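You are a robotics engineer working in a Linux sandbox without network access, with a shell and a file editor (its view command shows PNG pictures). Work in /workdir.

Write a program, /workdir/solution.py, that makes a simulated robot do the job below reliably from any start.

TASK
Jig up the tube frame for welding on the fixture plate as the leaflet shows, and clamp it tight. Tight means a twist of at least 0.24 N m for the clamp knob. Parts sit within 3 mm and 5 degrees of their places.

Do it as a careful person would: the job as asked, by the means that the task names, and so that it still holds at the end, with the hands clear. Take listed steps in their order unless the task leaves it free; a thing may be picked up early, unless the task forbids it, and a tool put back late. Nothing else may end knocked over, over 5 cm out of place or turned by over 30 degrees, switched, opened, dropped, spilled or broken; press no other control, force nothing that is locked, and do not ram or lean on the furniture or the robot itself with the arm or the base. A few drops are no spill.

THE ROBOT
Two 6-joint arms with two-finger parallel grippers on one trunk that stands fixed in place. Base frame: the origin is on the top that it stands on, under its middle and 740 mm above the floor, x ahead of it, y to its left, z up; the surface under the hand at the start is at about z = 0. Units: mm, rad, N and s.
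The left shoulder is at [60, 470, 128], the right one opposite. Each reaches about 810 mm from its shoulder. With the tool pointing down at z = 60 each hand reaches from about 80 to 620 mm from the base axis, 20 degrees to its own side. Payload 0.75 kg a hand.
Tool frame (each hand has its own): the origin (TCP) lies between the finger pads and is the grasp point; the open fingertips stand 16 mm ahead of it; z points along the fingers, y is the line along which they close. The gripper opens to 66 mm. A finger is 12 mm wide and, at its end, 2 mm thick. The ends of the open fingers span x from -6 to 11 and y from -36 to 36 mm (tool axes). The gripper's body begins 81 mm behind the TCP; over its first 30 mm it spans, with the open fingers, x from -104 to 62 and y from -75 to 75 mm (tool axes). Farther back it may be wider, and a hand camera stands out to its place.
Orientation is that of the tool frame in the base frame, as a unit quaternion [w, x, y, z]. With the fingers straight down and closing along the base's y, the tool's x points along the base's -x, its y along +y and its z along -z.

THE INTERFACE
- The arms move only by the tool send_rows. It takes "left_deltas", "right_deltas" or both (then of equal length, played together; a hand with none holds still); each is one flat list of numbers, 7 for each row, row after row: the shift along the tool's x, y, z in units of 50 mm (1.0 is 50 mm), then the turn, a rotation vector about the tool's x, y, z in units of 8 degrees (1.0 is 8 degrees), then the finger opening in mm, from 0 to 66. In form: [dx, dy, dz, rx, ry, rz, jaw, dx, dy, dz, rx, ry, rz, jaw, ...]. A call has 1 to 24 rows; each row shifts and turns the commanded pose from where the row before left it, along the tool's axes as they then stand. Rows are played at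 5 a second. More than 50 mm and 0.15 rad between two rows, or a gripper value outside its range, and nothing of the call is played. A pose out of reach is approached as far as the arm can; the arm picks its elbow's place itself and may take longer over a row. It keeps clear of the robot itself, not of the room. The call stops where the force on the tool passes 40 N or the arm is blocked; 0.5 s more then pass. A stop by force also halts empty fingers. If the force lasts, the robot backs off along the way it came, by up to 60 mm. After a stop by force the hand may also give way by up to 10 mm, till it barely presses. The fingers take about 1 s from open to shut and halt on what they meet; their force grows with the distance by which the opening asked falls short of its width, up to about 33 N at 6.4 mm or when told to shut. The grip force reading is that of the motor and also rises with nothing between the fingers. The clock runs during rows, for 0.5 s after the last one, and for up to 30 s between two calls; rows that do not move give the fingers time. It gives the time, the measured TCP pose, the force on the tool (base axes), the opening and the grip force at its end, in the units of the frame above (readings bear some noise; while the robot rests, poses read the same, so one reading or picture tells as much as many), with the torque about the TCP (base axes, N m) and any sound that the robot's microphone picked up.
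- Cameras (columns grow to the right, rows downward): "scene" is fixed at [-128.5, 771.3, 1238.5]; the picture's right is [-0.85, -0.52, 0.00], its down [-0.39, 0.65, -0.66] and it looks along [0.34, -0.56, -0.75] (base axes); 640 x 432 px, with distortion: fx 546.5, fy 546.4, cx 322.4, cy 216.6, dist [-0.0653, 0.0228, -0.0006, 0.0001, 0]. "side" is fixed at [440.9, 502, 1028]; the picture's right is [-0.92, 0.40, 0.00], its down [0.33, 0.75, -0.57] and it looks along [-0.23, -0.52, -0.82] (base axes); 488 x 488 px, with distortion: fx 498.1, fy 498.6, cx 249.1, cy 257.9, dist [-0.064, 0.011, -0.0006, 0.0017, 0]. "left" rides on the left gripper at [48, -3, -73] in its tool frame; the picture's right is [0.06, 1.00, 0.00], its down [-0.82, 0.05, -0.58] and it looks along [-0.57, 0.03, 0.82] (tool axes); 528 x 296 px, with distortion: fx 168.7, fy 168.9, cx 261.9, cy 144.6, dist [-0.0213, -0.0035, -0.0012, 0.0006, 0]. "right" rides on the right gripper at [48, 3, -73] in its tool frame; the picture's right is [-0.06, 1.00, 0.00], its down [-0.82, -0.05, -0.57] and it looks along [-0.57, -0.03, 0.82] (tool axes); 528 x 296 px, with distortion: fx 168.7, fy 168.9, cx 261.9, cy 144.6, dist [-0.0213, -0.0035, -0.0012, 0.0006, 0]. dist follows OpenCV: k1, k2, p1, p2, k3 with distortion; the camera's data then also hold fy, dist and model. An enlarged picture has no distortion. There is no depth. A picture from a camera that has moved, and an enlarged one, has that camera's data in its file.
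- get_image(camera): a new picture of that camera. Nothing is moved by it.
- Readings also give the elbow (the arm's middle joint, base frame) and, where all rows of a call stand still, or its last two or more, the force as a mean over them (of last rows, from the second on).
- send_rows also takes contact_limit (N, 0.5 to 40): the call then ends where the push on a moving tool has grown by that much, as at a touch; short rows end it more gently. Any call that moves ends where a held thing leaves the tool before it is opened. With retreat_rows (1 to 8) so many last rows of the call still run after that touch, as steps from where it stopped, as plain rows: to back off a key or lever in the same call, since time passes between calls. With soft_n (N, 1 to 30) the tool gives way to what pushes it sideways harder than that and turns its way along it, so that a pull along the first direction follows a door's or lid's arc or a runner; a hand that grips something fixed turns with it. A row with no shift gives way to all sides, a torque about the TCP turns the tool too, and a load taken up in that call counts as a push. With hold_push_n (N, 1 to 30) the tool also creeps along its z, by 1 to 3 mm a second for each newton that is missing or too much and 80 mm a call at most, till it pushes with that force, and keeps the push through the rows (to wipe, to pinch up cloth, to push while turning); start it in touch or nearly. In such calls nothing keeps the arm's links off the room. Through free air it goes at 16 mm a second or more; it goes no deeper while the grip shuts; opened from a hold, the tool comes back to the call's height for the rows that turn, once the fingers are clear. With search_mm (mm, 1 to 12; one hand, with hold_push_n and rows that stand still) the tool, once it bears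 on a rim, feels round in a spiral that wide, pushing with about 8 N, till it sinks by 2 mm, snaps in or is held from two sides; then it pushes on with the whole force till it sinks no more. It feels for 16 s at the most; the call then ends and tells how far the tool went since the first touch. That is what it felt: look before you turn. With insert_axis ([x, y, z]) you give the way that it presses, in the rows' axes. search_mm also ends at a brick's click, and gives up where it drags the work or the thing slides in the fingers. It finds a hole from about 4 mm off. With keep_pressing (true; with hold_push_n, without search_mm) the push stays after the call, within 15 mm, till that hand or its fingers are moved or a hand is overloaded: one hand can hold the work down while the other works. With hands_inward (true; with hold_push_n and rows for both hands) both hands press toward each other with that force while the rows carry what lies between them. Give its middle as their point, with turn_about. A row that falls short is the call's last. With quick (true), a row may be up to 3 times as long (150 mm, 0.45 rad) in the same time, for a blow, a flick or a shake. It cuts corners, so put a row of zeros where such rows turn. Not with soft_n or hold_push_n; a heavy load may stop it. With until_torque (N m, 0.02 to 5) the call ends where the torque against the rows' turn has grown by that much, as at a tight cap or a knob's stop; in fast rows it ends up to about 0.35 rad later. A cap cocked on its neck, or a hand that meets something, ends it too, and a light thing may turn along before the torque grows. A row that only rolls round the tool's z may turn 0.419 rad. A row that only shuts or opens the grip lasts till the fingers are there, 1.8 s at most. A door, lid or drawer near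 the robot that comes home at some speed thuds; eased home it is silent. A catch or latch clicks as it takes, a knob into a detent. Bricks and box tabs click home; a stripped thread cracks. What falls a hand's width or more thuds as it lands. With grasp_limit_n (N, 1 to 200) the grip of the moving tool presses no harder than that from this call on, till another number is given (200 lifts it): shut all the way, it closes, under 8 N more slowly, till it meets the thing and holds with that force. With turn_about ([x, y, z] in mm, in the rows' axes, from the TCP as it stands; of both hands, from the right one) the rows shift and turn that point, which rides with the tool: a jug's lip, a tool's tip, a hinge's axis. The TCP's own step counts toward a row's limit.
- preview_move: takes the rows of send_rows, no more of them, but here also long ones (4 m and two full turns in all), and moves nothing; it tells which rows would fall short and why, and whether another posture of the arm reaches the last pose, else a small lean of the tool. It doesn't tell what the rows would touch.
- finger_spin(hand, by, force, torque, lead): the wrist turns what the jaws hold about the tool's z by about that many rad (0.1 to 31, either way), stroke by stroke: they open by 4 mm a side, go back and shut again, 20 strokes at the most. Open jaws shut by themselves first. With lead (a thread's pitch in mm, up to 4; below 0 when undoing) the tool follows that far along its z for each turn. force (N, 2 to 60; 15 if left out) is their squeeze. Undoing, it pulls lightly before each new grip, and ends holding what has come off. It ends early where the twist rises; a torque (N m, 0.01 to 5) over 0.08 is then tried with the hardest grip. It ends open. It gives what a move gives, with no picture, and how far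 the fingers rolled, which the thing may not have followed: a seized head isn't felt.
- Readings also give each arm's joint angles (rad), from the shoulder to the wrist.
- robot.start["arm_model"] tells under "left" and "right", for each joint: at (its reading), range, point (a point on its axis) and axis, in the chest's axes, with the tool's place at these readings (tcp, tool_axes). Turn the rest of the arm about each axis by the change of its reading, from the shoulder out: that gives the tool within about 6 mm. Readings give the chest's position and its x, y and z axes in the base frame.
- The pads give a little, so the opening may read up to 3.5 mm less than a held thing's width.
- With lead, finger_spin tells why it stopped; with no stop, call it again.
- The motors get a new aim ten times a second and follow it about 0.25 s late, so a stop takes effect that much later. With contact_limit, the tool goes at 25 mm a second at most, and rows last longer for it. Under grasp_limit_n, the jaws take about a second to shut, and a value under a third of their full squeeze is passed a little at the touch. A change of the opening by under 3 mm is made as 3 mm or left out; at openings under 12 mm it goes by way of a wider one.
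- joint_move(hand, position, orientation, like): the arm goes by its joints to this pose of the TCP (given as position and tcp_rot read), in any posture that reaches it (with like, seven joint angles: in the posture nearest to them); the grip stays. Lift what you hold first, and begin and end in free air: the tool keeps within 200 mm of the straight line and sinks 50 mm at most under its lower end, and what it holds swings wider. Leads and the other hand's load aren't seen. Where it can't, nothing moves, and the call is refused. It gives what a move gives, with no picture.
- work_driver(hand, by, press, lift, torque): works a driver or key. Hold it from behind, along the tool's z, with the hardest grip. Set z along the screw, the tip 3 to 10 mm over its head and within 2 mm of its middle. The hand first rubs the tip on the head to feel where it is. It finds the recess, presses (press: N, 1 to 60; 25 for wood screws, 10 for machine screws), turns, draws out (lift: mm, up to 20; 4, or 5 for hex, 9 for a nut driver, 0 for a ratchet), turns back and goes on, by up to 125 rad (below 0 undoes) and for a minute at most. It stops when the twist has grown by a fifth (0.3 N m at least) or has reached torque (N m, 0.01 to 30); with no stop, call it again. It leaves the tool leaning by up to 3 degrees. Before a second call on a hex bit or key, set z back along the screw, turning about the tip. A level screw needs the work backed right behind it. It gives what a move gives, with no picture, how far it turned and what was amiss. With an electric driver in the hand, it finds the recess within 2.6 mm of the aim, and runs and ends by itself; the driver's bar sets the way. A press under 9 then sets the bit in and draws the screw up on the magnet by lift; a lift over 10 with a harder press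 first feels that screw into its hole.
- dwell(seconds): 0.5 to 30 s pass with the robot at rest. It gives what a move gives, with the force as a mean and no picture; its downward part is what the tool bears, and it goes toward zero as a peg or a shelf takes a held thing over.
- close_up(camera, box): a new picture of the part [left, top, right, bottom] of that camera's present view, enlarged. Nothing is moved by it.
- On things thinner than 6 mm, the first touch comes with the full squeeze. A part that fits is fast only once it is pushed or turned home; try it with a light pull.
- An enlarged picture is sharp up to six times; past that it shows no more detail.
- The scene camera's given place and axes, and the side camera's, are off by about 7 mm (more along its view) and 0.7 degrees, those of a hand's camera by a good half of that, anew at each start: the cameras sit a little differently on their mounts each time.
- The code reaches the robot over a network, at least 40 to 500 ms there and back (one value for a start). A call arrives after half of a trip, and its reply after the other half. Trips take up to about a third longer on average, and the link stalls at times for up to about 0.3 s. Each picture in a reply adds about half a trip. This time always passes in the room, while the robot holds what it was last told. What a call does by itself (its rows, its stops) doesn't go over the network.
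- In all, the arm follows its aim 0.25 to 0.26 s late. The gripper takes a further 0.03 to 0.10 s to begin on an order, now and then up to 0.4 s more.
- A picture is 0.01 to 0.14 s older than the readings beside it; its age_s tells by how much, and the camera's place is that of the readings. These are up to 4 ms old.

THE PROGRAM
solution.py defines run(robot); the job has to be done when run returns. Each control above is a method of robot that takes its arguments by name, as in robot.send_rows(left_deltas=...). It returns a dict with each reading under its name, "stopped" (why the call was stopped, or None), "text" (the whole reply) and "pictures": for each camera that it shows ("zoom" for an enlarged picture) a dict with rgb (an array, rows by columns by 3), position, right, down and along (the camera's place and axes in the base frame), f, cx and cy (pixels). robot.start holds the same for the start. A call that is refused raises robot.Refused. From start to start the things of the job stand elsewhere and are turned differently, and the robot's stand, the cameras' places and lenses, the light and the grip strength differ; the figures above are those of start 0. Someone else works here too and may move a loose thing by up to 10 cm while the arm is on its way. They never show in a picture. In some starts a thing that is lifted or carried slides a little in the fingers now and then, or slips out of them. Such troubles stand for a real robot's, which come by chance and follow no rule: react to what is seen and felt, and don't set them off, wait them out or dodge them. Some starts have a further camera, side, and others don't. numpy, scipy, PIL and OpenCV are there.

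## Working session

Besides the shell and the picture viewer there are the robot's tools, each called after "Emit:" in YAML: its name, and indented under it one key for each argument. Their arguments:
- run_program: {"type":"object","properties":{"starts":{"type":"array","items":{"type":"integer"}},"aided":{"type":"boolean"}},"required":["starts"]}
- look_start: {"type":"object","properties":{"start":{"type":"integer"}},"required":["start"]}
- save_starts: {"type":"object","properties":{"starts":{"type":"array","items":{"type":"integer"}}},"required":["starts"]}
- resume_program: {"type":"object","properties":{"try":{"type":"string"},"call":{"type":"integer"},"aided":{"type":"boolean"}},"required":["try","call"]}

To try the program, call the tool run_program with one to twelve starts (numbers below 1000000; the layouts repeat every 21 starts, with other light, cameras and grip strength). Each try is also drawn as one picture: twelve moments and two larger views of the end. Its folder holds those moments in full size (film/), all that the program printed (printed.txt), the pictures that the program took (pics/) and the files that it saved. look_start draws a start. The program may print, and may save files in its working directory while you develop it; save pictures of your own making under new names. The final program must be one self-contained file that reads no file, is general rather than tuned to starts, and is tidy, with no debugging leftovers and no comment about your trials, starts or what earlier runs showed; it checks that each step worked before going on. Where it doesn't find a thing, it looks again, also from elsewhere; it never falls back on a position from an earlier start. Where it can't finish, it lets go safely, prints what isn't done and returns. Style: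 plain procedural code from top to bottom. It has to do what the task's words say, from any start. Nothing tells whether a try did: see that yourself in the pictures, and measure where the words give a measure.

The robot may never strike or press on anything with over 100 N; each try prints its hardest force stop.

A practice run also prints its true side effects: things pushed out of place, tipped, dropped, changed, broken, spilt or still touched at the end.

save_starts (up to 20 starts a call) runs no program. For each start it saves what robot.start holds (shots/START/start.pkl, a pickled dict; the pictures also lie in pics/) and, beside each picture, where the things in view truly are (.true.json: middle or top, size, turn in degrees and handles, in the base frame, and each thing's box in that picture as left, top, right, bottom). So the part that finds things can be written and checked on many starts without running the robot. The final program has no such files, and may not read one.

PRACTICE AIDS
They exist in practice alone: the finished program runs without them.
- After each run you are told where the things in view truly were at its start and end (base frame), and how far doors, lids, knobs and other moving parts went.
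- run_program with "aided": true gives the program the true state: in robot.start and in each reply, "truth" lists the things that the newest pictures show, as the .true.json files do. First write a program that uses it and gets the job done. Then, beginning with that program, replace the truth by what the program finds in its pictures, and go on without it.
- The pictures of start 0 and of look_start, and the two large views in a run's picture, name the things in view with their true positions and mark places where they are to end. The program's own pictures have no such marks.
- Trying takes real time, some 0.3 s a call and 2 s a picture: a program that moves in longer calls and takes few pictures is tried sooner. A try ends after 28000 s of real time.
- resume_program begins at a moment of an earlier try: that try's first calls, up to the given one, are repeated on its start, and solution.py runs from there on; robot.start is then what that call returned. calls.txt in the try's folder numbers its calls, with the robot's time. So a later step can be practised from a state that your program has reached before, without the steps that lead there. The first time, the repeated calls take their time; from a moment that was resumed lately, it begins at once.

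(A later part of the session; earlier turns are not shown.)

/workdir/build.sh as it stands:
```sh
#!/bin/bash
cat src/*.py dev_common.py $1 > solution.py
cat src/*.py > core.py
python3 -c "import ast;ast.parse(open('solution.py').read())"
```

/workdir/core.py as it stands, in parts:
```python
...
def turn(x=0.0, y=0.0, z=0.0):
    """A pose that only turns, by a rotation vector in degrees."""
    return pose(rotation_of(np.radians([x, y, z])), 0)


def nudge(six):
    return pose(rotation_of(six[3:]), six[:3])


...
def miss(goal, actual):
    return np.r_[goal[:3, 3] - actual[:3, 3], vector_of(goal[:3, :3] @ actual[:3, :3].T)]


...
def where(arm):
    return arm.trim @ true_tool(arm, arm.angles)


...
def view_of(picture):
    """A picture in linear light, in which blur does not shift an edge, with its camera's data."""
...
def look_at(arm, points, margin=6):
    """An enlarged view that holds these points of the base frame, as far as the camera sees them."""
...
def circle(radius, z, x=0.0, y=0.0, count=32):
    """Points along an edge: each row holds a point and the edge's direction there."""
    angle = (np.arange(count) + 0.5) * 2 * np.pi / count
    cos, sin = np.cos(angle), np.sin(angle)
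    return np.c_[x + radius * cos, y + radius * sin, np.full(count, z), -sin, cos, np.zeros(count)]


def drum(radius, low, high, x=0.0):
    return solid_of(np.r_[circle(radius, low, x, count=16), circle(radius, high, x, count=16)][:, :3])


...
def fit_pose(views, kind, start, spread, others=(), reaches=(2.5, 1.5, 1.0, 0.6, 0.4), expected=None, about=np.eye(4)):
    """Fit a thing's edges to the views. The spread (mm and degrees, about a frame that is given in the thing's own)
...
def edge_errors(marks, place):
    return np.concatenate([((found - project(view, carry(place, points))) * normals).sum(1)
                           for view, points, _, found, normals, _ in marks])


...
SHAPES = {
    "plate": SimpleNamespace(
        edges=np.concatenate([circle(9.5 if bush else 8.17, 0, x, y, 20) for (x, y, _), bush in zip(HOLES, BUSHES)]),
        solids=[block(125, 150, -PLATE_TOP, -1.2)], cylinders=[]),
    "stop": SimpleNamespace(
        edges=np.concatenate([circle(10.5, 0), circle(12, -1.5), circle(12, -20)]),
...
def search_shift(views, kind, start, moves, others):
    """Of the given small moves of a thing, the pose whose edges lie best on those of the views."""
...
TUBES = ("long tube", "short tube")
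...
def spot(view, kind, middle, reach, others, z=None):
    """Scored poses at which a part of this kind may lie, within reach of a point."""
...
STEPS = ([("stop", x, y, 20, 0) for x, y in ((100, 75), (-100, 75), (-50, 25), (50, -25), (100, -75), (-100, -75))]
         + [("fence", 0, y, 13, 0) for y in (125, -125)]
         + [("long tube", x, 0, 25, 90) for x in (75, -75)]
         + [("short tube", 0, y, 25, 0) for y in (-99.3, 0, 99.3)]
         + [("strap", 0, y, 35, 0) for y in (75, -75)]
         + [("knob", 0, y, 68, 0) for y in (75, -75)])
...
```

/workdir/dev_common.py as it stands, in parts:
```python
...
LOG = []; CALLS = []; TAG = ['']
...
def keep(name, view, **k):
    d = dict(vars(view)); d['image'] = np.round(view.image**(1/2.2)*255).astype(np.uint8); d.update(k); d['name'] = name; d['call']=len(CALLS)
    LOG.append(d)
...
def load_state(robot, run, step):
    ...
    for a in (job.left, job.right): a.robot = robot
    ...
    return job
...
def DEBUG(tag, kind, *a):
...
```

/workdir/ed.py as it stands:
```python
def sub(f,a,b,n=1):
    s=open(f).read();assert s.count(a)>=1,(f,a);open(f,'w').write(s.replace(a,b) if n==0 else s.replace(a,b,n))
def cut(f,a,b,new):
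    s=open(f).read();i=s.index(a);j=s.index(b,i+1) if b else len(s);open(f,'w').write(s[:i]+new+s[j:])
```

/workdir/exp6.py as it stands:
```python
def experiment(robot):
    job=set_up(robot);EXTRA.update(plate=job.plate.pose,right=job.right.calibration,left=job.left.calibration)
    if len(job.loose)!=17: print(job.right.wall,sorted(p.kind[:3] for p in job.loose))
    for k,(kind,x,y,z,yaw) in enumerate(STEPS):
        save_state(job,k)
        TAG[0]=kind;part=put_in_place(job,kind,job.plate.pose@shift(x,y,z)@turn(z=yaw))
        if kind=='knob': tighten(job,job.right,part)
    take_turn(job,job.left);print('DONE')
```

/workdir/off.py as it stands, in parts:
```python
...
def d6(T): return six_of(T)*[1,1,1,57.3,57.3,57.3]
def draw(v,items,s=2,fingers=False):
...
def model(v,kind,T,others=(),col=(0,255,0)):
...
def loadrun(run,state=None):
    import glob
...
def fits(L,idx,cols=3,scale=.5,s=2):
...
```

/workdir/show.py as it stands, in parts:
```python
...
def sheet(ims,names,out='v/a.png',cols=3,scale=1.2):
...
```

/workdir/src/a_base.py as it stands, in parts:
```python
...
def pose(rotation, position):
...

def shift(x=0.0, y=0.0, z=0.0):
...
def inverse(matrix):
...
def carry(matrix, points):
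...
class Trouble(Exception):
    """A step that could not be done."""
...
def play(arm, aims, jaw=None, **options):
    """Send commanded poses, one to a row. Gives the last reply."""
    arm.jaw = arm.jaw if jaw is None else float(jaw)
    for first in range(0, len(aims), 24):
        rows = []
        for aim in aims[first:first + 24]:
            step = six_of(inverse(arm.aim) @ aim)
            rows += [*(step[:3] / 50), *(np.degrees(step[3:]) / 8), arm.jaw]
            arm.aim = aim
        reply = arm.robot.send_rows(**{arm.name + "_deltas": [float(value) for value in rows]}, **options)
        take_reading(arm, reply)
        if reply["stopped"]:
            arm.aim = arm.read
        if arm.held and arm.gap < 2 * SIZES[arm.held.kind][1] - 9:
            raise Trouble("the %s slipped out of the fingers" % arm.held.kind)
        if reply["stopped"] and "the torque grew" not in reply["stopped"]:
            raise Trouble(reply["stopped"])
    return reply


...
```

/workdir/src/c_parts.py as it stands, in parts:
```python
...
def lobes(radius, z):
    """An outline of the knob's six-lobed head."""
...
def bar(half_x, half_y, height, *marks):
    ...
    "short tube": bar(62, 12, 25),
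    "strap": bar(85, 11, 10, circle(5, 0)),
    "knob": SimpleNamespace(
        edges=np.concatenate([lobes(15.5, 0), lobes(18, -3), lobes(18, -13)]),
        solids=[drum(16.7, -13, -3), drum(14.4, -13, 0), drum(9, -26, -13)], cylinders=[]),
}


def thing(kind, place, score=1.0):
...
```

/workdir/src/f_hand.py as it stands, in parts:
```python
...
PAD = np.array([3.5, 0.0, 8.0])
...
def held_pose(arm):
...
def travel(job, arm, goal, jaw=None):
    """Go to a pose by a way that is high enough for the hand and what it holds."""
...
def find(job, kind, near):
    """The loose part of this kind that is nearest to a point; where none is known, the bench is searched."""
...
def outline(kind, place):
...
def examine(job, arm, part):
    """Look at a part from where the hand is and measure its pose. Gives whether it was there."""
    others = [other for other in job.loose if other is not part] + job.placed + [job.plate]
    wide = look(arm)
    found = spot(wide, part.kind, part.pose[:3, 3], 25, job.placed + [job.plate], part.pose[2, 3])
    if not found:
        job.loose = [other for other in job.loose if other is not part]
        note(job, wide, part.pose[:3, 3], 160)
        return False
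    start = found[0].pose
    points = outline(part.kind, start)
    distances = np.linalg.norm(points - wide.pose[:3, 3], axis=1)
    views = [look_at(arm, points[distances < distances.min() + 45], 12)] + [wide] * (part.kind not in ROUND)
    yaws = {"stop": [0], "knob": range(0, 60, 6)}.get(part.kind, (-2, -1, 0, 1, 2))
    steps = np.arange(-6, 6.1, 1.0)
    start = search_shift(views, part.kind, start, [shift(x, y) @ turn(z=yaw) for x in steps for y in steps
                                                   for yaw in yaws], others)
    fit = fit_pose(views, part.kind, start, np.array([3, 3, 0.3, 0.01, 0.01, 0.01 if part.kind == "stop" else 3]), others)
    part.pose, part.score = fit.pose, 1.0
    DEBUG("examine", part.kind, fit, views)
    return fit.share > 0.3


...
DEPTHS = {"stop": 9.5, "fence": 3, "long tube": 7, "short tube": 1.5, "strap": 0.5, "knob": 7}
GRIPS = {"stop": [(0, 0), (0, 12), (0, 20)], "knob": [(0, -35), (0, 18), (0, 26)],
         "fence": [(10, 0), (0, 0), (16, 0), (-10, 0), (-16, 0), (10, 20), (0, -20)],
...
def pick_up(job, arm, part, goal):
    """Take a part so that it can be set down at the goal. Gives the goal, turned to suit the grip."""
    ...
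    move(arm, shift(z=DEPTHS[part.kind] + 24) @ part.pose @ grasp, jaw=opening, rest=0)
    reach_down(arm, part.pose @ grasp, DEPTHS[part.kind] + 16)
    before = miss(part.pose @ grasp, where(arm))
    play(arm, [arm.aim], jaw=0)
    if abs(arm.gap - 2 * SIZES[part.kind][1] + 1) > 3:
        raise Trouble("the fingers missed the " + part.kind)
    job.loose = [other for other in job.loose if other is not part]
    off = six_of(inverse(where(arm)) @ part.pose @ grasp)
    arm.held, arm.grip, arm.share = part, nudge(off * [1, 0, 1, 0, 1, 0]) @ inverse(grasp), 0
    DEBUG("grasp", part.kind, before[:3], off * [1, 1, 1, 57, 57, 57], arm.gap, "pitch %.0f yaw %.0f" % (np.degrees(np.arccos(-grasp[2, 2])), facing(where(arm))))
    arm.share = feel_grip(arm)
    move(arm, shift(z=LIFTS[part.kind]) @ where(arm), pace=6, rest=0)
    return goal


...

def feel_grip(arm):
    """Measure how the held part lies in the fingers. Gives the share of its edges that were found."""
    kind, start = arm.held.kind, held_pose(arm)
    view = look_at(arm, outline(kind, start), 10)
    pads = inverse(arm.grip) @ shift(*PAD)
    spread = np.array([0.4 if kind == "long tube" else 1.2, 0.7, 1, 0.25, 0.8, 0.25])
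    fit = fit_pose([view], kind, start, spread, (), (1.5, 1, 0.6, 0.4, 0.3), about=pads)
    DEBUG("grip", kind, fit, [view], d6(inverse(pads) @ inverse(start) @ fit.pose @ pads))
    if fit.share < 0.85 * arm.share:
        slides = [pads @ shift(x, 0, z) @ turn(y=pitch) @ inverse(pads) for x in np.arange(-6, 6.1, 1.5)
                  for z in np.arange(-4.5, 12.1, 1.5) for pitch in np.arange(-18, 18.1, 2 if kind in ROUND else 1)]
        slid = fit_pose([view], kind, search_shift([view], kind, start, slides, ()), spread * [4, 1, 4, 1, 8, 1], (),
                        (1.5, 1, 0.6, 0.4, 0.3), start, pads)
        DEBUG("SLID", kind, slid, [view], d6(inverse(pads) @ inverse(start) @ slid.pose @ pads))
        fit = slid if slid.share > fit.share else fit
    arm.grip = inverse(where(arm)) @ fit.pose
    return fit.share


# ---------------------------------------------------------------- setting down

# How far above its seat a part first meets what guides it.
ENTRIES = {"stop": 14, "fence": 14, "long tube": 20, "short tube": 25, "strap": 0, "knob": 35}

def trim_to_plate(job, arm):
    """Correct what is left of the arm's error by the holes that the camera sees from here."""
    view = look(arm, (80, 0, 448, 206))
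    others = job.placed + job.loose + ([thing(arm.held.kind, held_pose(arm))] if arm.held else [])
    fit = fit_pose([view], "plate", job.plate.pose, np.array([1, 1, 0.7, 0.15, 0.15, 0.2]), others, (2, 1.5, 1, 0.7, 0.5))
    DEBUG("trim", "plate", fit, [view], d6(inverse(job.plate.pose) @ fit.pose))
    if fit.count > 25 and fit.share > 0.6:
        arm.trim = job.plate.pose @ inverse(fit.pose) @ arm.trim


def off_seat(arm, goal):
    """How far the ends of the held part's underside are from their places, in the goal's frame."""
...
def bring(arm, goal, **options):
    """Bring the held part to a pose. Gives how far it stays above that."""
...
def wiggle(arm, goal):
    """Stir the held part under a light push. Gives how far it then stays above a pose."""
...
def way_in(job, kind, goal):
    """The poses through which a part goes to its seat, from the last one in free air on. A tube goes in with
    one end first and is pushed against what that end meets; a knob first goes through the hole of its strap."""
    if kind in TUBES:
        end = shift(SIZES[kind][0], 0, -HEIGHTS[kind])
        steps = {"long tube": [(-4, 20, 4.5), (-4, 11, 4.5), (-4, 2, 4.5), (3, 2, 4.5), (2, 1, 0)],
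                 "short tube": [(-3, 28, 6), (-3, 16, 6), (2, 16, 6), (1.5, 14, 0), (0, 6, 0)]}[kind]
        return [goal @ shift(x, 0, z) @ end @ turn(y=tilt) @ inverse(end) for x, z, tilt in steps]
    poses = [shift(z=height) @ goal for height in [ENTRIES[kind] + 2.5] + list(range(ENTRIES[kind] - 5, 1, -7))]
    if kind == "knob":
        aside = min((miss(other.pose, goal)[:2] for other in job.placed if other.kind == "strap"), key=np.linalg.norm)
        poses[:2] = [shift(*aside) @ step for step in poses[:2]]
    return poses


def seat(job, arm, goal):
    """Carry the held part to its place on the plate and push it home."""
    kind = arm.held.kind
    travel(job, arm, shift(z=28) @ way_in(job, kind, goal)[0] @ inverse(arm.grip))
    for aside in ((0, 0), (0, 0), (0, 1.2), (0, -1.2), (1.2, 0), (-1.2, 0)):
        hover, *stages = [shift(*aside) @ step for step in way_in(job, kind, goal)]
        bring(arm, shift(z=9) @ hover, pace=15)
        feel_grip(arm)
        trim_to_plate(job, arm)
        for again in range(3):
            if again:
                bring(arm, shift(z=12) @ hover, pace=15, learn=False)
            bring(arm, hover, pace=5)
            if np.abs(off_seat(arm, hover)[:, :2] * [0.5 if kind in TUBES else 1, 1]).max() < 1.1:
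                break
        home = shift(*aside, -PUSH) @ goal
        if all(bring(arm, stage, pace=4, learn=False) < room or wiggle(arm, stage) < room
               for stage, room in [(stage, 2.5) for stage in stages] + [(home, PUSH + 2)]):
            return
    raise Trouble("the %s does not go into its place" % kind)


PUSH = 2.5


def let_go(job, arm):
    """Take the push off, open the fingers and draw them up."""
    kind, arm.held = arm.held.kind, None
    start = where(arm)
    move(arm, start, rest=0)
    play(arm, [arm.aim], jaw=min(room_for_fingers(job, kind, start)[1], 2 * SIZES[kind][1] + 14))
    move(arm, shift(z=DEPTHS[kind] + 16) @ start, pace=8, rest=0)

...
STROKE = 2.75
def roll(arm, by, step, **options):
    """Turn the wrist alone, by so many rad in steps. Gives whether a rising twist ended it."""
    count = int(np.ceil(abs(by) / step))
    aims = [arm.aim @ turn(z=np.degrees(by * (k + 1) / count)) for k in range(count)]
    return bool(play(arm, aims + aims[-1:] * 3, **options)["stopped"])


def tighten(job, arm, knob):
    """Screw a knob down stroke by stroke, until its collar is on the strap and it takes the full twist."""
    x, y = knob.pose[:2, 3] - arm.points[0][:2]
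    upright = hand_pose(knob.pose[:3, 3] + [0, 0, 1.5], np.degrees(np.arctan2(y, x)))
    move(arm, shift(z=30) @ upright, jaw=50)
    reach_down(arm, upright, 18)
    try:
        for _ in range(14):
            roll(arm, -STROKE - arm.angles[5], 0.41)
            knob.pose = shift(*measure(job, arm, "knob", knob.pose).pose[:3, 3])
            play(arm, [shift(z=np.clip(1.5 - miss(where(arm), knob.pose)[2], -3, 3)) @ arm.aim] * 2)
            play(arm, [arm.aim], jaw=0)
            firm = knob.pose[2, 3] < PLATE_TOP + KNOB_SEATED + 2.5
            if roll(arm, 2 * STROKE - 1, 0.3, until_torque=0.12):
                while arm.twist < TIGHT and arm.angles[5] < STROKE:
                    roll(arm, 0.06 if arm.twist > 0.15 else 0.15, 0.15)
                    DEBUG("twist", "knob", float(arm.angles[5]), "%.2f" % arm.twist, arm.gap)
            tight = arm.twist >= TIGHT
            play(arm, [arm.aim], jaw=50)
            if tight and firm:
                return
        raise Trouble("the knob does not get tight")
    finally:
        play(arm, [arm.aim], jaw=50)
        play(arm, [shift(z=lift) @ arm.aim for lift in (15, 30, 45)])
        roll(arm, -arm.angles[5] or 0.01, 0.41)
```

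Emit:
resume_program:
  try: "012_start6"
  call: 471

```text
start 6: the program ran to its end; ended at 930 s after 168 calls; force stops 0; side effects: none; picture: runs/016_start6/film.png
truly, at the start (base frame, mm): round stop middle [424.0, -433.0, 23.0], turned -90.0 degrees; round stop middle [424.0, -490.0, 23.0], turned -90.0 degrees; round stop middle [424.0, -547.0, 23.0], turned -90.0 degrees; round stop middle [479.0, -433.0, 23.0], turned -90.0 degrees; round stop middle [479.0, -490.0, 23.0], turned -90.0 degrees; round stop middle [479.0, -547.0, 23.0], turned -90.0 degrees; fence bar middle [304.0, -434.0, 20.0], turned -90.0 degrees; fence bar middle [304.0, -491.0, 20.0], turned -90.0 degrees; long tube middle [309.0, 0.0, 13.0], turned -4.0 degrees; long tube middle [309.0, 54.0, 13.0], turned 0.0 degrees; short tube middle [228.0, 104.0, 13.0], turned -4.0 degrees; short tube middle [421.0, 134.0, 13.0], turned -2.0 degrees; short tube middle [160.0, 172.0, 13.0], turned 1.0 degrees; clamp strap middle [452.0, -44.0, 5.0], turned -89.0 degrees; clamp strap middle [471.0, -238.0, 5.0], turned -79.0 degrees; clamp knob middle [259.0, -554.0, 41.0], turned -90.0 degrees
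truly, at the end (base frame, mm): round stop middle [400.0, -125.0, 35.0], turned -89.0 degrees; round stop middle [200.0, -125.0, 35.0], turned -89.0 degrees; round stop middle [400.0, -275.0, 35.0], turned -89.0 degrees; round stop middle [250.0, -175.0, 35.0], turned -89.0 degrees; round stop middle [350.0, -225.0, 35.0], turned -89.0 degrees; round stop middle [200.0, -275.0, 35.0], turned -88.0 degrees; fence bar middle [300.0, -75.0, 32.0], turned -90.0 degrees; fence bar middle [300.0, -325.0, 32.0], turned -90.0 degrees; long tube middle [376.0, -201.0, 45.0], turned -90.0 degrees; long tube middle [226.0, -199.0, 45.0], turned 90.0 degrees; short tube middle [302.0, -299.0, 45.0], turned 0.0 degrees; short tube middle [300.0, -201.0, 45.0], turned 0.0 degrees; short tube middle [301.0, -101.0, 45.0], turned 0.0 degrees; clamp strap middle [301.0, -125.0, 62.0], turned 0.0 degrees; clamp strap middle [299.0, -275.0, 62.0], turned 180.0 degrees; clamp knob middle [300.0, -275.0, 60.0], turned -115.0 degrees
DONE
```

```bash
cd /workdir && cat runs/016_start6/notes.txt | cut -c1-120 | awk '!/twist/ || NR%2==0' | head -90; python3 -c "
from off import *
D,L,job=loadrun('016_start6');fits(L,[2,3,5,6],cols=2,scale=.6)"
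```

```text
1 examine knob sh0.64 n78 #1
2 examine knob sh0.50 n65 #3
7 grasp knob [-2.1 -0.3 -1.2] [0.1 2.0 0.8 -0.4 0.1 -0.1] 34.8 pitch 18 yaw 90
7 grip knob sh0.46 n46 #4 [0.4 0.9 -0.1 0.0 0.3 -0.0]
10 bring knob [-1.3 -1.0 1.6 -1.3 -1.0 1.6] 2.9
10 grip knob sh0.47 n47 #5 [-0.3 0.3 -0.3 0.0 0.1 -0.1]
10 trim plate sh0.97 n84 #6 [-0.0 0.2 0.1 0.0 -0.0 -0.0]
11 bring knob [-1.2 -0.8 -1.0 -1.2 -0.8 -1.0] -0.4
12 bring knob [-1.9 -2.3 -4.3 -1.9 -2.3 -4.3] -5.0
13 bring knob [-0.6 -0.2 1.1 -0.6 -0.2 1.1] 2.8
14 bring knob [-0.5 -0.1 5.2 -0.5 -0.1 5.2] 17.2
15 wiggle knob [-0.3 0.2 5.3 -0.3 0.2 5.3] 4.9
16 bring knob [-1.9 -1.7 -1.7 -1.9 -1.7 -1.7] -3.6
16 grip knob sh0.48 n48 #7 [0.0 -0.3 0.2 0.0 0.1 -0.0]
16 trim plate sh0.98 n87 #8 [0.2 -0.0 -0.0 0.0 -0.0 0.0]
17 bring knob [-0.9 -0.3 -1.4 -0.9 -0.3 -1.4] 3.4
18 bring knob [1.0 -0.9 0.4 1.0 -0.9 0.4] 2.8
19 bring knob [0.7 -0.2 -0.1 0.7 -0.2 -0.1] 3.6
20 bring knob [0.8 -0.1 0.9 0.8 -0.1 0.9] 3.1
21 bring knob [0.9 0.4 1.2 0.9 0.4 1.2] 2.8
22 bring knob [0.9 -0.5 0.8 0.9 -0.5 0.8] 3.6
23 bring knob [0.4 -0.2 2.4 0.4 -0.2 2.4] 10.6
23 seated knob [0.1 -0.2 -0.1 0.0 -0.3 -0.1]
27 measure knob sh0.46 n59 #9 [0.1 0.6 0.4 -0.2 0.2 0.1] [0.1 74.6 68.4]
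32 measure knob sh0.64 n78 #10 [0.2 0.1 0.1 0.1 0.1 -0.0] [0.3 74.7 68.1]
37 measure knob sh0.61 n74 #11 [-0.4 -0.3 -0.7 -0.0 0.1 1.3] [0.1 75.2 67.4]
42 measure knob sh0.63 n74 #12 [-0.2 -0.3 -0.2 -0.1 0.2 -0.2] [0.1 74.9 66.2]
47 measure knob sh0.62 n76 #13 [0.1 0.3 0.1 -0.1 0.1 2.6] [0.2 75.2 65.3]
52 measure knob sh0.61 n75 #14 [-0.0 -0.1 -1.0 -0.1 0.1 0.9] [0.2 75.1 64.3]
57 measure knob sh0.61 n74 #15 [0.0 0.0 -0.2 -0.0 0.1 1.3] [0.2 75.1 63.1]
62 twist knob 1.4 0.40 34.0
68 examine knob sh0.61 n74 #17
69 examine knob sh0.39 n50 #19
74 grasp knob [-3.4 -0.8 0.4] [1.1 3.1 -0.5 -0.6 0.3 0.8] 34.8 pitch 26 yaw 91
74 grip knob sh0.39 n39 #20 [-0.1 0.8 -0.3 -0.0 -0.1 0.1]
77 bring knob [-2.2 -1.4 1.2 -2.2 -1.4 1.2] 2.3
77 grip knob sh0.39 n39 #21 [0.0 0.1 0.0 -0.1 -0.0 0.1]
77 trim plate sh0.92 n57 #22 [0.1 0.1 0.1 -0.0 -0.0 0.0]
78 bring knob [-1.8 -0.8 1.3 -1.8 -0.8 1.3] 2.9
79 bring knob [0.2 3.0 1.4 0.2 3.0 1.4] -6.0
80 bring knob [0.5 -0.6 0.3 0.5 -0.6 0.3] 2.2
81 bring knob [-0.4 -1.9 4.9 -0.4 -1.9 4.9] 17.1
82 wiggle knob [-0.2 -1.9 5.0 -0.2 -1.9 5.0] 13.3
83 bring knob [-0.3 1.4 1.2 -0.3 1.4 1.2] -6.3
83 grip knob sh0.40 n40 #23 [0.1 -0.1 -0.1 -0.1 -0.0 0.1]
83 trim plate sh0.95 n58 #24 [0.1 0.0 0.0 -0.0 -0.0 0.0]
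84 bring knob [1.7 -2.6 1.3 1.7 -2.6 1.3] 3.2
85 bring knob [0.8 0.3 0.4 0.8 0.3 0.4] -7.2
86 bring knob [-0.3 -0.4 0.7 -0.3 -0.4 0.7] 3.4
87 bring knob [-0.8 -0.0 -0.1 -0.8 -0.0 -0.1] 3.4
88 bring knob [0.4 -0.1 0.2 0.4 -0.1 0.2] 3.3
89 bring knob [-1.2 -0.5 0.5 -1.2 -0.5 0.5] 3.2
90 bring knob [-0.0 -1.0 -1.1 -0.0 -1.0 -1.1] 2.8
91 bring knob [0.1 -0.7 -0.4 0.1 -0.7 -0.4] 4.2
92 bring knob [0.2 -0.4 2.7 0.2 -0.4 2.7] 14.4
92 seated knob [0.2 -0.3 0.2 -0.1 -0.0 0.4]
96 measure knob sh0.38 n48 #25 [0.1 0.1 1.3 0.0 -0.0 -0.1] [0.1 -74.9 68.3]
100 measure knob sh0.67 n82 #26 [0.1 -0.1 0.2 0.1 0.0 0.1] [0.2 -75.0 68.2]
105 measure knob sh0.59 n72 #27 [-0.0 0.1 -0.1 -0.1 0.1 2.1] [0.1 -74.9 67.1]
110 measure knob sh0.60 n73 #28 [-0.0 -0.2 -0.0 0.1 -0.1 -2.2] [0.2 -75.1 66.1]
115 measure knob sh0.62 n73 #29 [0.0 0.0 -0.1 0.1 -0.1 2.6] [0.2 -75.1 65.0]
120 measure knob sh0.61 n74 #30 [0.1 0.1 -0.1 -0.0 -0.0 -2.3] [0.2 -75.0 63.9]
125 measure knob sh0.63 n77 #31 [0.0 0.1 -0.0 -0.0 0.1 1.4] [0.2 -74.9 62.9]
129 twist knob 0.4 0.78 34.0
```

```bash
cd /workdir && python3 - <<'E'
from ed import *
sub('src/f_hand.py','"knob": [(0, -35), (0, 18), (0, 26)]','"knob": [(0, -35), (0, -42), (0, -48), (0, 18), (0, 26)]')
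sub('src/f_hand.py',"            if roll(arm, 2 * STROKE - 1, 0.3, until_torque=0.12):","            if roll(arm, 2 * STROKE - 1, 0.1 if firm else 0.4, until_torque=0.15):")
sub('src/f_hand.py','''    return bool(play(arm, aims + aims[-1:] * 3, **options)["stopped"])''','''    return bool(play(arm, aims + aims[-1:] * 3, **options)["stopped"])''')
sub('src/a_base.py','''        if reply["stopped"] and "the torque grew" not in reply["stopped"]:
            raise Trouble(reply["stopped"])
''','''        if reply["stopped"]:
            if "the torque grew" in reply["stopped"]:
                break
            raise Trouble(reply["stopped"])
''')
E
cat > exp8.py <<'E'
def experiment(robot):
    job=load_state(robot,'012_start6',15);arm=job.right
    kind,x,y,z,yaw=STEPS[15];goal=job.plate.pose@shift(x,y,z)
    part=find(job,kind,goal[:3,3])
    end=pick_up(job,arm,part,goal)
    travel(job,arm,shift(z=65)@end@inverse(arm.grip))
    for h in (47,38):
        bring(arm,shift(z=h)@end,pace=8);feel_grip(arm)
        look_at(arm,carry(held_pose(arm),[(x,y,z) for x in (-7,7) for y in (-7,7) for z in (-55,-75)]));LOG[-1]['held']=held_pose(arm)
E
./build.sh exp8.py
```

```text
(no output)
```

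Emit:
resume_program:
  try: "012_start6"
  call: 471

```text
start 6: the program ran to its end; ended at 661 s after 17 calls; force stops 0; side effects: jig knob1 is still touched; picture: runs/017_start6/film.png
truly, at the start (base frame, mm): round stop middle [424.0, -433.0, 23.0], turned -90.0 degrees; round stop middle [424.0, -490.0, 23.0], turned -90.0 degrees; round stop middle [424.0, -547.0, 23.0], turned -90.0 degrees; round stop middle [479.0, -433.0, 23.0], turned -90.0 degrees; round stop middle [479.0, -490.0, 23.0], turned -90.0 degrees; round stop middle [479.0, -547.0, 23.0], turned -90.0 degrees; fence bar middle [304.0, -434.0, 20.0], turned -90.0 degrees; fence bar middle [304.0, -491.0, 20.0], turned -90.0 degrees; long tube middle [309.0, 0.0, 13.0], turned -4.0 degrees; long tube middle [309.0, 54.0, 13.0], turned 0.0 degrees; short tube middle [228.0, 104.0, 13.0], turned -4.0 degrees; short tube middle [421.0, 134.0, 13.0], turned -2.0 degrees; short tube middle [160.0, 172.0, 13.0], turned 1.0 degrees; clamp strap middle [452.0, -44.0, 5.0], turned -89.0 degrees; clamp strap middle [471.0, -238.0, 5.0], turned -79.0 degrees; clamp knob middle [259.0, -554.0, 41.0], turned -90.0 degrees
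truly, at the end (base frame, mm): round stop middle [400.0, -125.0, 35.0], turned -89.0 degrees; round stop middle [200.0, -125.0, 35.0], turned -89.0 degrees; round stop middle [400.0, -275.0, 35.0], turned -89.0 degrees; round stop middle [250.0, -175.0, 35.0], turned -89.0 degrees; round stop middle [350.0, -225.0, 35.0], turned -89.0 degrees; round stop middle [200.0, -275.0, 35.0], turned -88.0 degrees; fence bar middle [300.0, -75.0, 32.0], turned -90.0 degrees; fence bar middle [300.0, -325.0, 32.0], turned -90.0 degrees; long tube middle [376.0, -201.0, 45.0], turned -90.0 degrees; long tube middle [225.0, -199.0, 45.0], turned 90.0 degrees; short tube middle [302.0, -299.0, 45.0], turned 0.0 degrees; short tube middle [300.0, -201.0, 45.0], turned 0.0 degrees; short tube middle [301.0, -101.0, 45.0], turned 0.0 degrees; clamp strap middle [301.0, -126.0, 62.0], turned 0.0 degrees; clamp strap middle [299.0, -275.0, 62.0], turned 180.0 degrees; clamp knob middle [259.0, -554.0, 41.0], turned -90.0 degrees
```

```bash
cd /workdir && cat runs/017_start6/notes.txt | cut -c1-120; python3 -c "
from off import *
D,L,job=loadrun('017_start6');print(len(L));job=loadrun('012_start6',15)[2]
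ims=[draw(L[i],[model(L[i],a,T) for a,T in getattr(L[i],'fits',[])],s=2) for i in (-4,-2)]
for i in (-3,-1):
    v=L[i];ims.append(draw(v,[(carry(v.held,circle(4,-68,count=24)[:,:3]),(0,255,0)),(carry(job.placed[13].pose,circle(5,0)[:,:3]),(255,0,0))],s=2))
sheet(ims,range(4),cols=2,scale=.7)"
```

```text
1 examine knob sh0.65 n79 #1
6 grasp knob [-1.9 -0.9 -0.6] [-0.4 -1.3 0.6 0.3 0.1 -0.1] 34.8 pitch 42 yaw -90
6 grip knob sh0.69 n60 #2 [0.3 -0.8 -0.7 0.0 0.2 -0.1]
9 bring knob [-2.9 0.4 0.2 -2.9 0.4 0.2] 2.7
9 grip knob sh0.72 n63 #3 [0.5 0.0 -0.2 0.0 -0.0 -0.0]
10 bring knob [-1.7 -0.3 -0.2 -1.7 -0.3 -0.2] 3.7
10 grip knob sh0.72 n63 #5 [-0.4 0.2 -0.1 0.0 0.1 -0.0]
7
```

View /workdir/v/a.png

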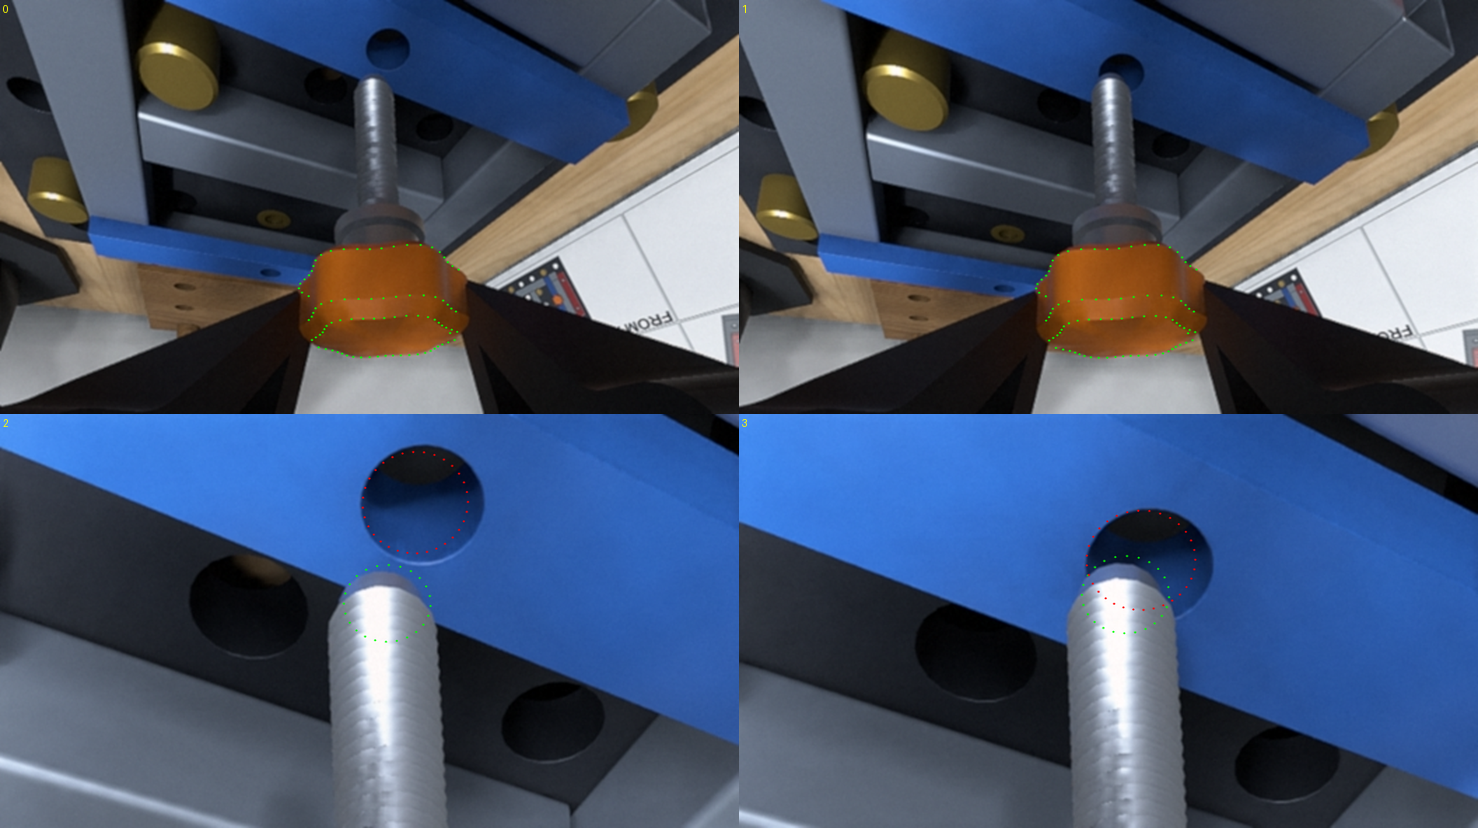

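```bash
cd /workdir && python3 - <<'E'
from off import *
D,L,job=loadrun('017_start6');job=loadrun('012_start6',15)[2]
base=SHAPES['knob']
def test(kind,edges,cyl,solids,views,T,spread):
    SHAPES['t']=SimpleNamespace(edges=edges,solids=solids,cylinders=cyl)
    f=fit_pose(views,'t',T,np.array(spread),[],(1.5,1,.6,.4));e=edge_errors(f.marks,f.pose);return f,np.median(np.abs(e)).round(2)
v=L[-3];S=job.placed[13].pose
for r in (5.5,5.75,6):
    f,e=test('t',circle(r,0),[],[],[v],S,[2,2,.01,.01,.01,.01]);print('hole',r,d6(inverse(S)@f.pose)[:3],f.share,e)
T=L[-4].fits[0][1]
for r in (4.5,4.7,4.9):
    f,e=test('t',np.zeros((0,6)),[(r,-63,-30)],[],[v,L[-4]],T,[2,2,.01,.01,.01,.01]);print('shaft',r,d6(inverse(T)@f.pose)[:3],f.share,e)
T2=T@shift(*d6(inverse(T)@f.pose)[:3])
im=[]
for v in (L[-4],L[-3]):
    it=[(carry(T2,circle(r,z,count=40)[:,:3]),c) for r,z,c in ((3.3,-68,(0,255,0)),(4.7,-65,(255,0,0)),(10,-26,(0,255,0)),(10,-23,(255,0,0)),(8.5,-23,(255,255,0)))]
    im.append(draw(v,it,4)[:1000,600:1500])
sheet(im,'ab',cols=2,scale=.8)
E
```

```text
hole 5.5 [ 0.32 -0.08  0.  ] 0.46875 1.42
hole 5.75 [0.66 0.16 0.  ] 1.0 0.55
hole 6 [ 0.79 -0.05 -0.  ] 0.84375 0.36
shaft 4.5 [ 0.02 -0.08 -0.  ] 0.5882352941176471 0.71
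shaft 4.7 [-0.23  3.23  0.  ] 0.9305555555555556 0.28
shaft 4.9 [-0.42  0.32 -0.  ] 0.8405797101449275 0.2
```

View /workdir/v/a.png

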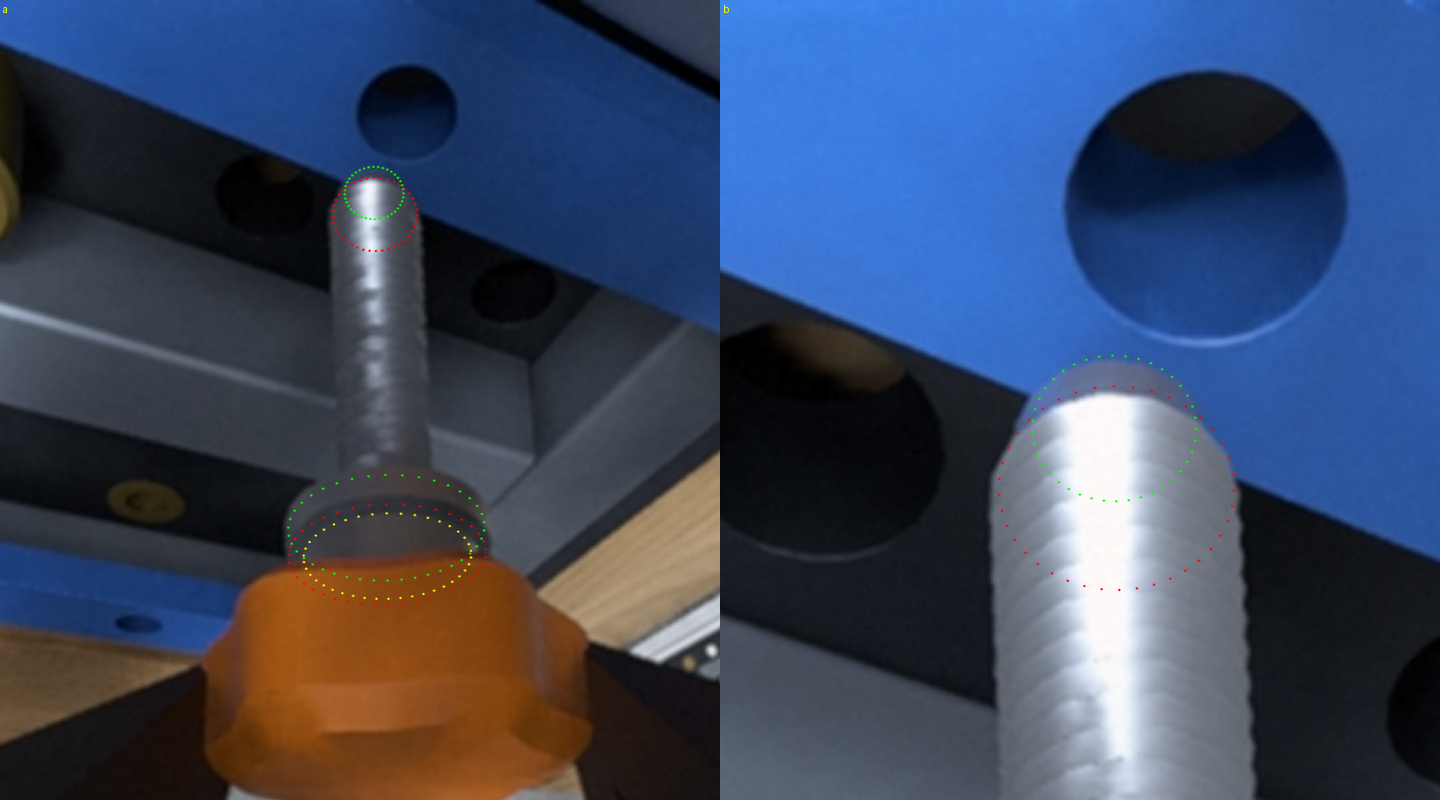

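```bash
cd /workdir
python3 - <<'E'
from ed import *
cut('src/c_parts.py','    "knob": Simple','}\n','''    "knob": SimpleNamespace(
        edges=np.concatenate([lobes(15.5, 0), lobes(18, -3), lobes(18, -13),
                              circle(10.3, -27), circle(4.7, -64.6), circle(3.3, -67.8)]),
        solids=[drum(14.4, -13, 0), drum(16.7, -13, -3), drum(10, -27, -24), drum(4.6, -64.5, -27), drum(3.2, -67.7, -64)],
        cylinders=[(4.85, -63, -30)]),
''')
sub('src/c_parts.py','bar(85, 11, 10, circle(5, 0))','bar(85, 11, 10, circle(5.85, 0))')
cut('src/f_hand.py','def feel_grip','# ---------------------------------------------------------------- setting down','''def feel_grip(arm):
    """Measure how the held part lies in the fingers, also where it has slid. Gives the view."""
    kind, start = arm.held.kind, held_pose(arm)
    view = look_at(arm, outline(kind, start), 10)
    pads = inverse(arm.grip) @ shift(*PAD)
    spread = np.array([0.4 if kind == "long tube" else 1.2, 0.7, 1, 0.25, 0.8, 0.25])
    reaches = (1.5, 1, 0.6, 0.4, 0.3)
    kept = fit_pose([view], kind, start, spread, (), reaches, about=pads)
    slides = [pads @ shift(x, 0, z) @ turn(y=pitch) @ inverse(pads) for x in np.arange(-6, 6.1, 1.5)
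              for z in np.arange(-4.5, 12.1, 1.5) for pitch in np.arange(-18, 18.1, 2 if kind == "stop" else 1)]
    slid = fit_pose([view], kind, search_shift([view], kind, start, slides, ()), spread * [4, 1, 4, 1, 8, 1], (),
                    reaches, start, pads)
    fit = slid if slid.share > kept.share + 0.08 else kept
    DEBUG("grip" if fit is kept else "SLID", kind, fit, [view], d6(inverse(pads) @ inverse(start) @ fit.pose @ pads), "/ %.2f %.2f" % (kept.share, slid.share))
    arm.grip = inverse(where(arm)) @ fit.pose
    return view


''')
sub('src/f_hand.py',"arm.held, arm.grip, arm.share = part, nudge(off * [1, 0, 1, 0, 1, 0]) @ inverse(grasp), 0","arm.held, arm.grip = part, nudge(off * [1, 0, 1, 0, 1, 0]) @ inverse(grasp)")
sub('src/f_hand.py',"    arm.share = feel_grip(arm)","    feel_grip(arm)")
cut('src/f_hand.py','    poses = [shift(z=height)','PUSH = 2.5','''    if kind == "knob":
        hole = shift(*miss(strap_at(job, goal).pose, goal)[:2])
        return [shift(z=height) @ hole @ goal for height in (37, 31.5)] + [shift(z=height) @ goal for height in (22, 12, 3)]
    return [shift(z=height) @ goal for height in ([2.5] if kind == "strap" else [16.5, 9, 2])]


def strap_at(job, place):
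    return min((part for part in job.placed if part.kind == "strap"), key=lambda part: np.linalg.norm(miss(part.pose, place)[:2]))


def seat(job, arm, goal):
    """Carry the held part to its place on the plate and push it home."""
    kind = arm.held.kind
    travel(job, arm, shift(z=28) @ way_in(job, kind, goal)[0] @ inverse(arm.grip))
    for aside in ((0, 0), (0, 0), (0, 0), (0, 1), (0, -1), (1, 0), (-1, 0), (0, 0)):
        bring(arm, shift(z=10) @ way_in(job, kind, goal)[0], pace=15)
        trim_to_plate(job, arm)
        view = feel_grip(arm)
        if kind == "knob":
            strap = strap_at(job, goal)
            fit = fit_pose([view], "strap", strap.pose, np.array([2, 2, 0.1, 0.01, 0.01, 1]), [thing(kind, held_pose(arm))])
            DEBUG("strap", kind, fit, [view], d6(inverse(strap.pose) @ fit.pose))
            strap.pose = fit.pose
        hover, *stages = [shift(*aside) @ step for step in way_in(job, kind, goal)]
        for again in range(3):
            if again:
                bring(arm, shift(z=12) @ hover, pace=15, learn=False)
            bring(arm, hover, pace=5)
            if np.abs(off_seat(arm, hover)[:, :2] * [0.5 if kind in TUBES else 1, 1]).max() < 1.1:
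                break
        home = shift(*aside, -PUSH) @ goal
        if all(bring(arm, stage, pace=4, learn=False) < room or kind != "knob" and wiggle(arm, stage) < room
               for stage, room in [(stage, 2.5) for stage in stages] + [(home, PUSH + 2)]):
            return
    raise Trouble("the %s does not go into its place" % kind)


''')
cut('src/f_hand.py','# How far above its seat','def trim_to_plate','')
sub('src/f_hand.py','''    found = spot(wide, part.kind, part.pose[:3, 3], 25,''','''    found = spot(wide, part.kind, part.pose[:3, 3], 25,''')
sub('src/f_hand.py',"    return fit.share > 0.3","    return fit.share > 0.25")
s=open('dev_common.py').read()
s+='''    r = job.right.robot.close_up(camera='scene', box=[230, 90, 510, 279]); v = view_of(r['pictures']['zoom']); keep('scene ' + kind, v)
'''
open('dev_common.py','w').write(s)
E
./build.sh exp6.py
```

```text
(no output)
```

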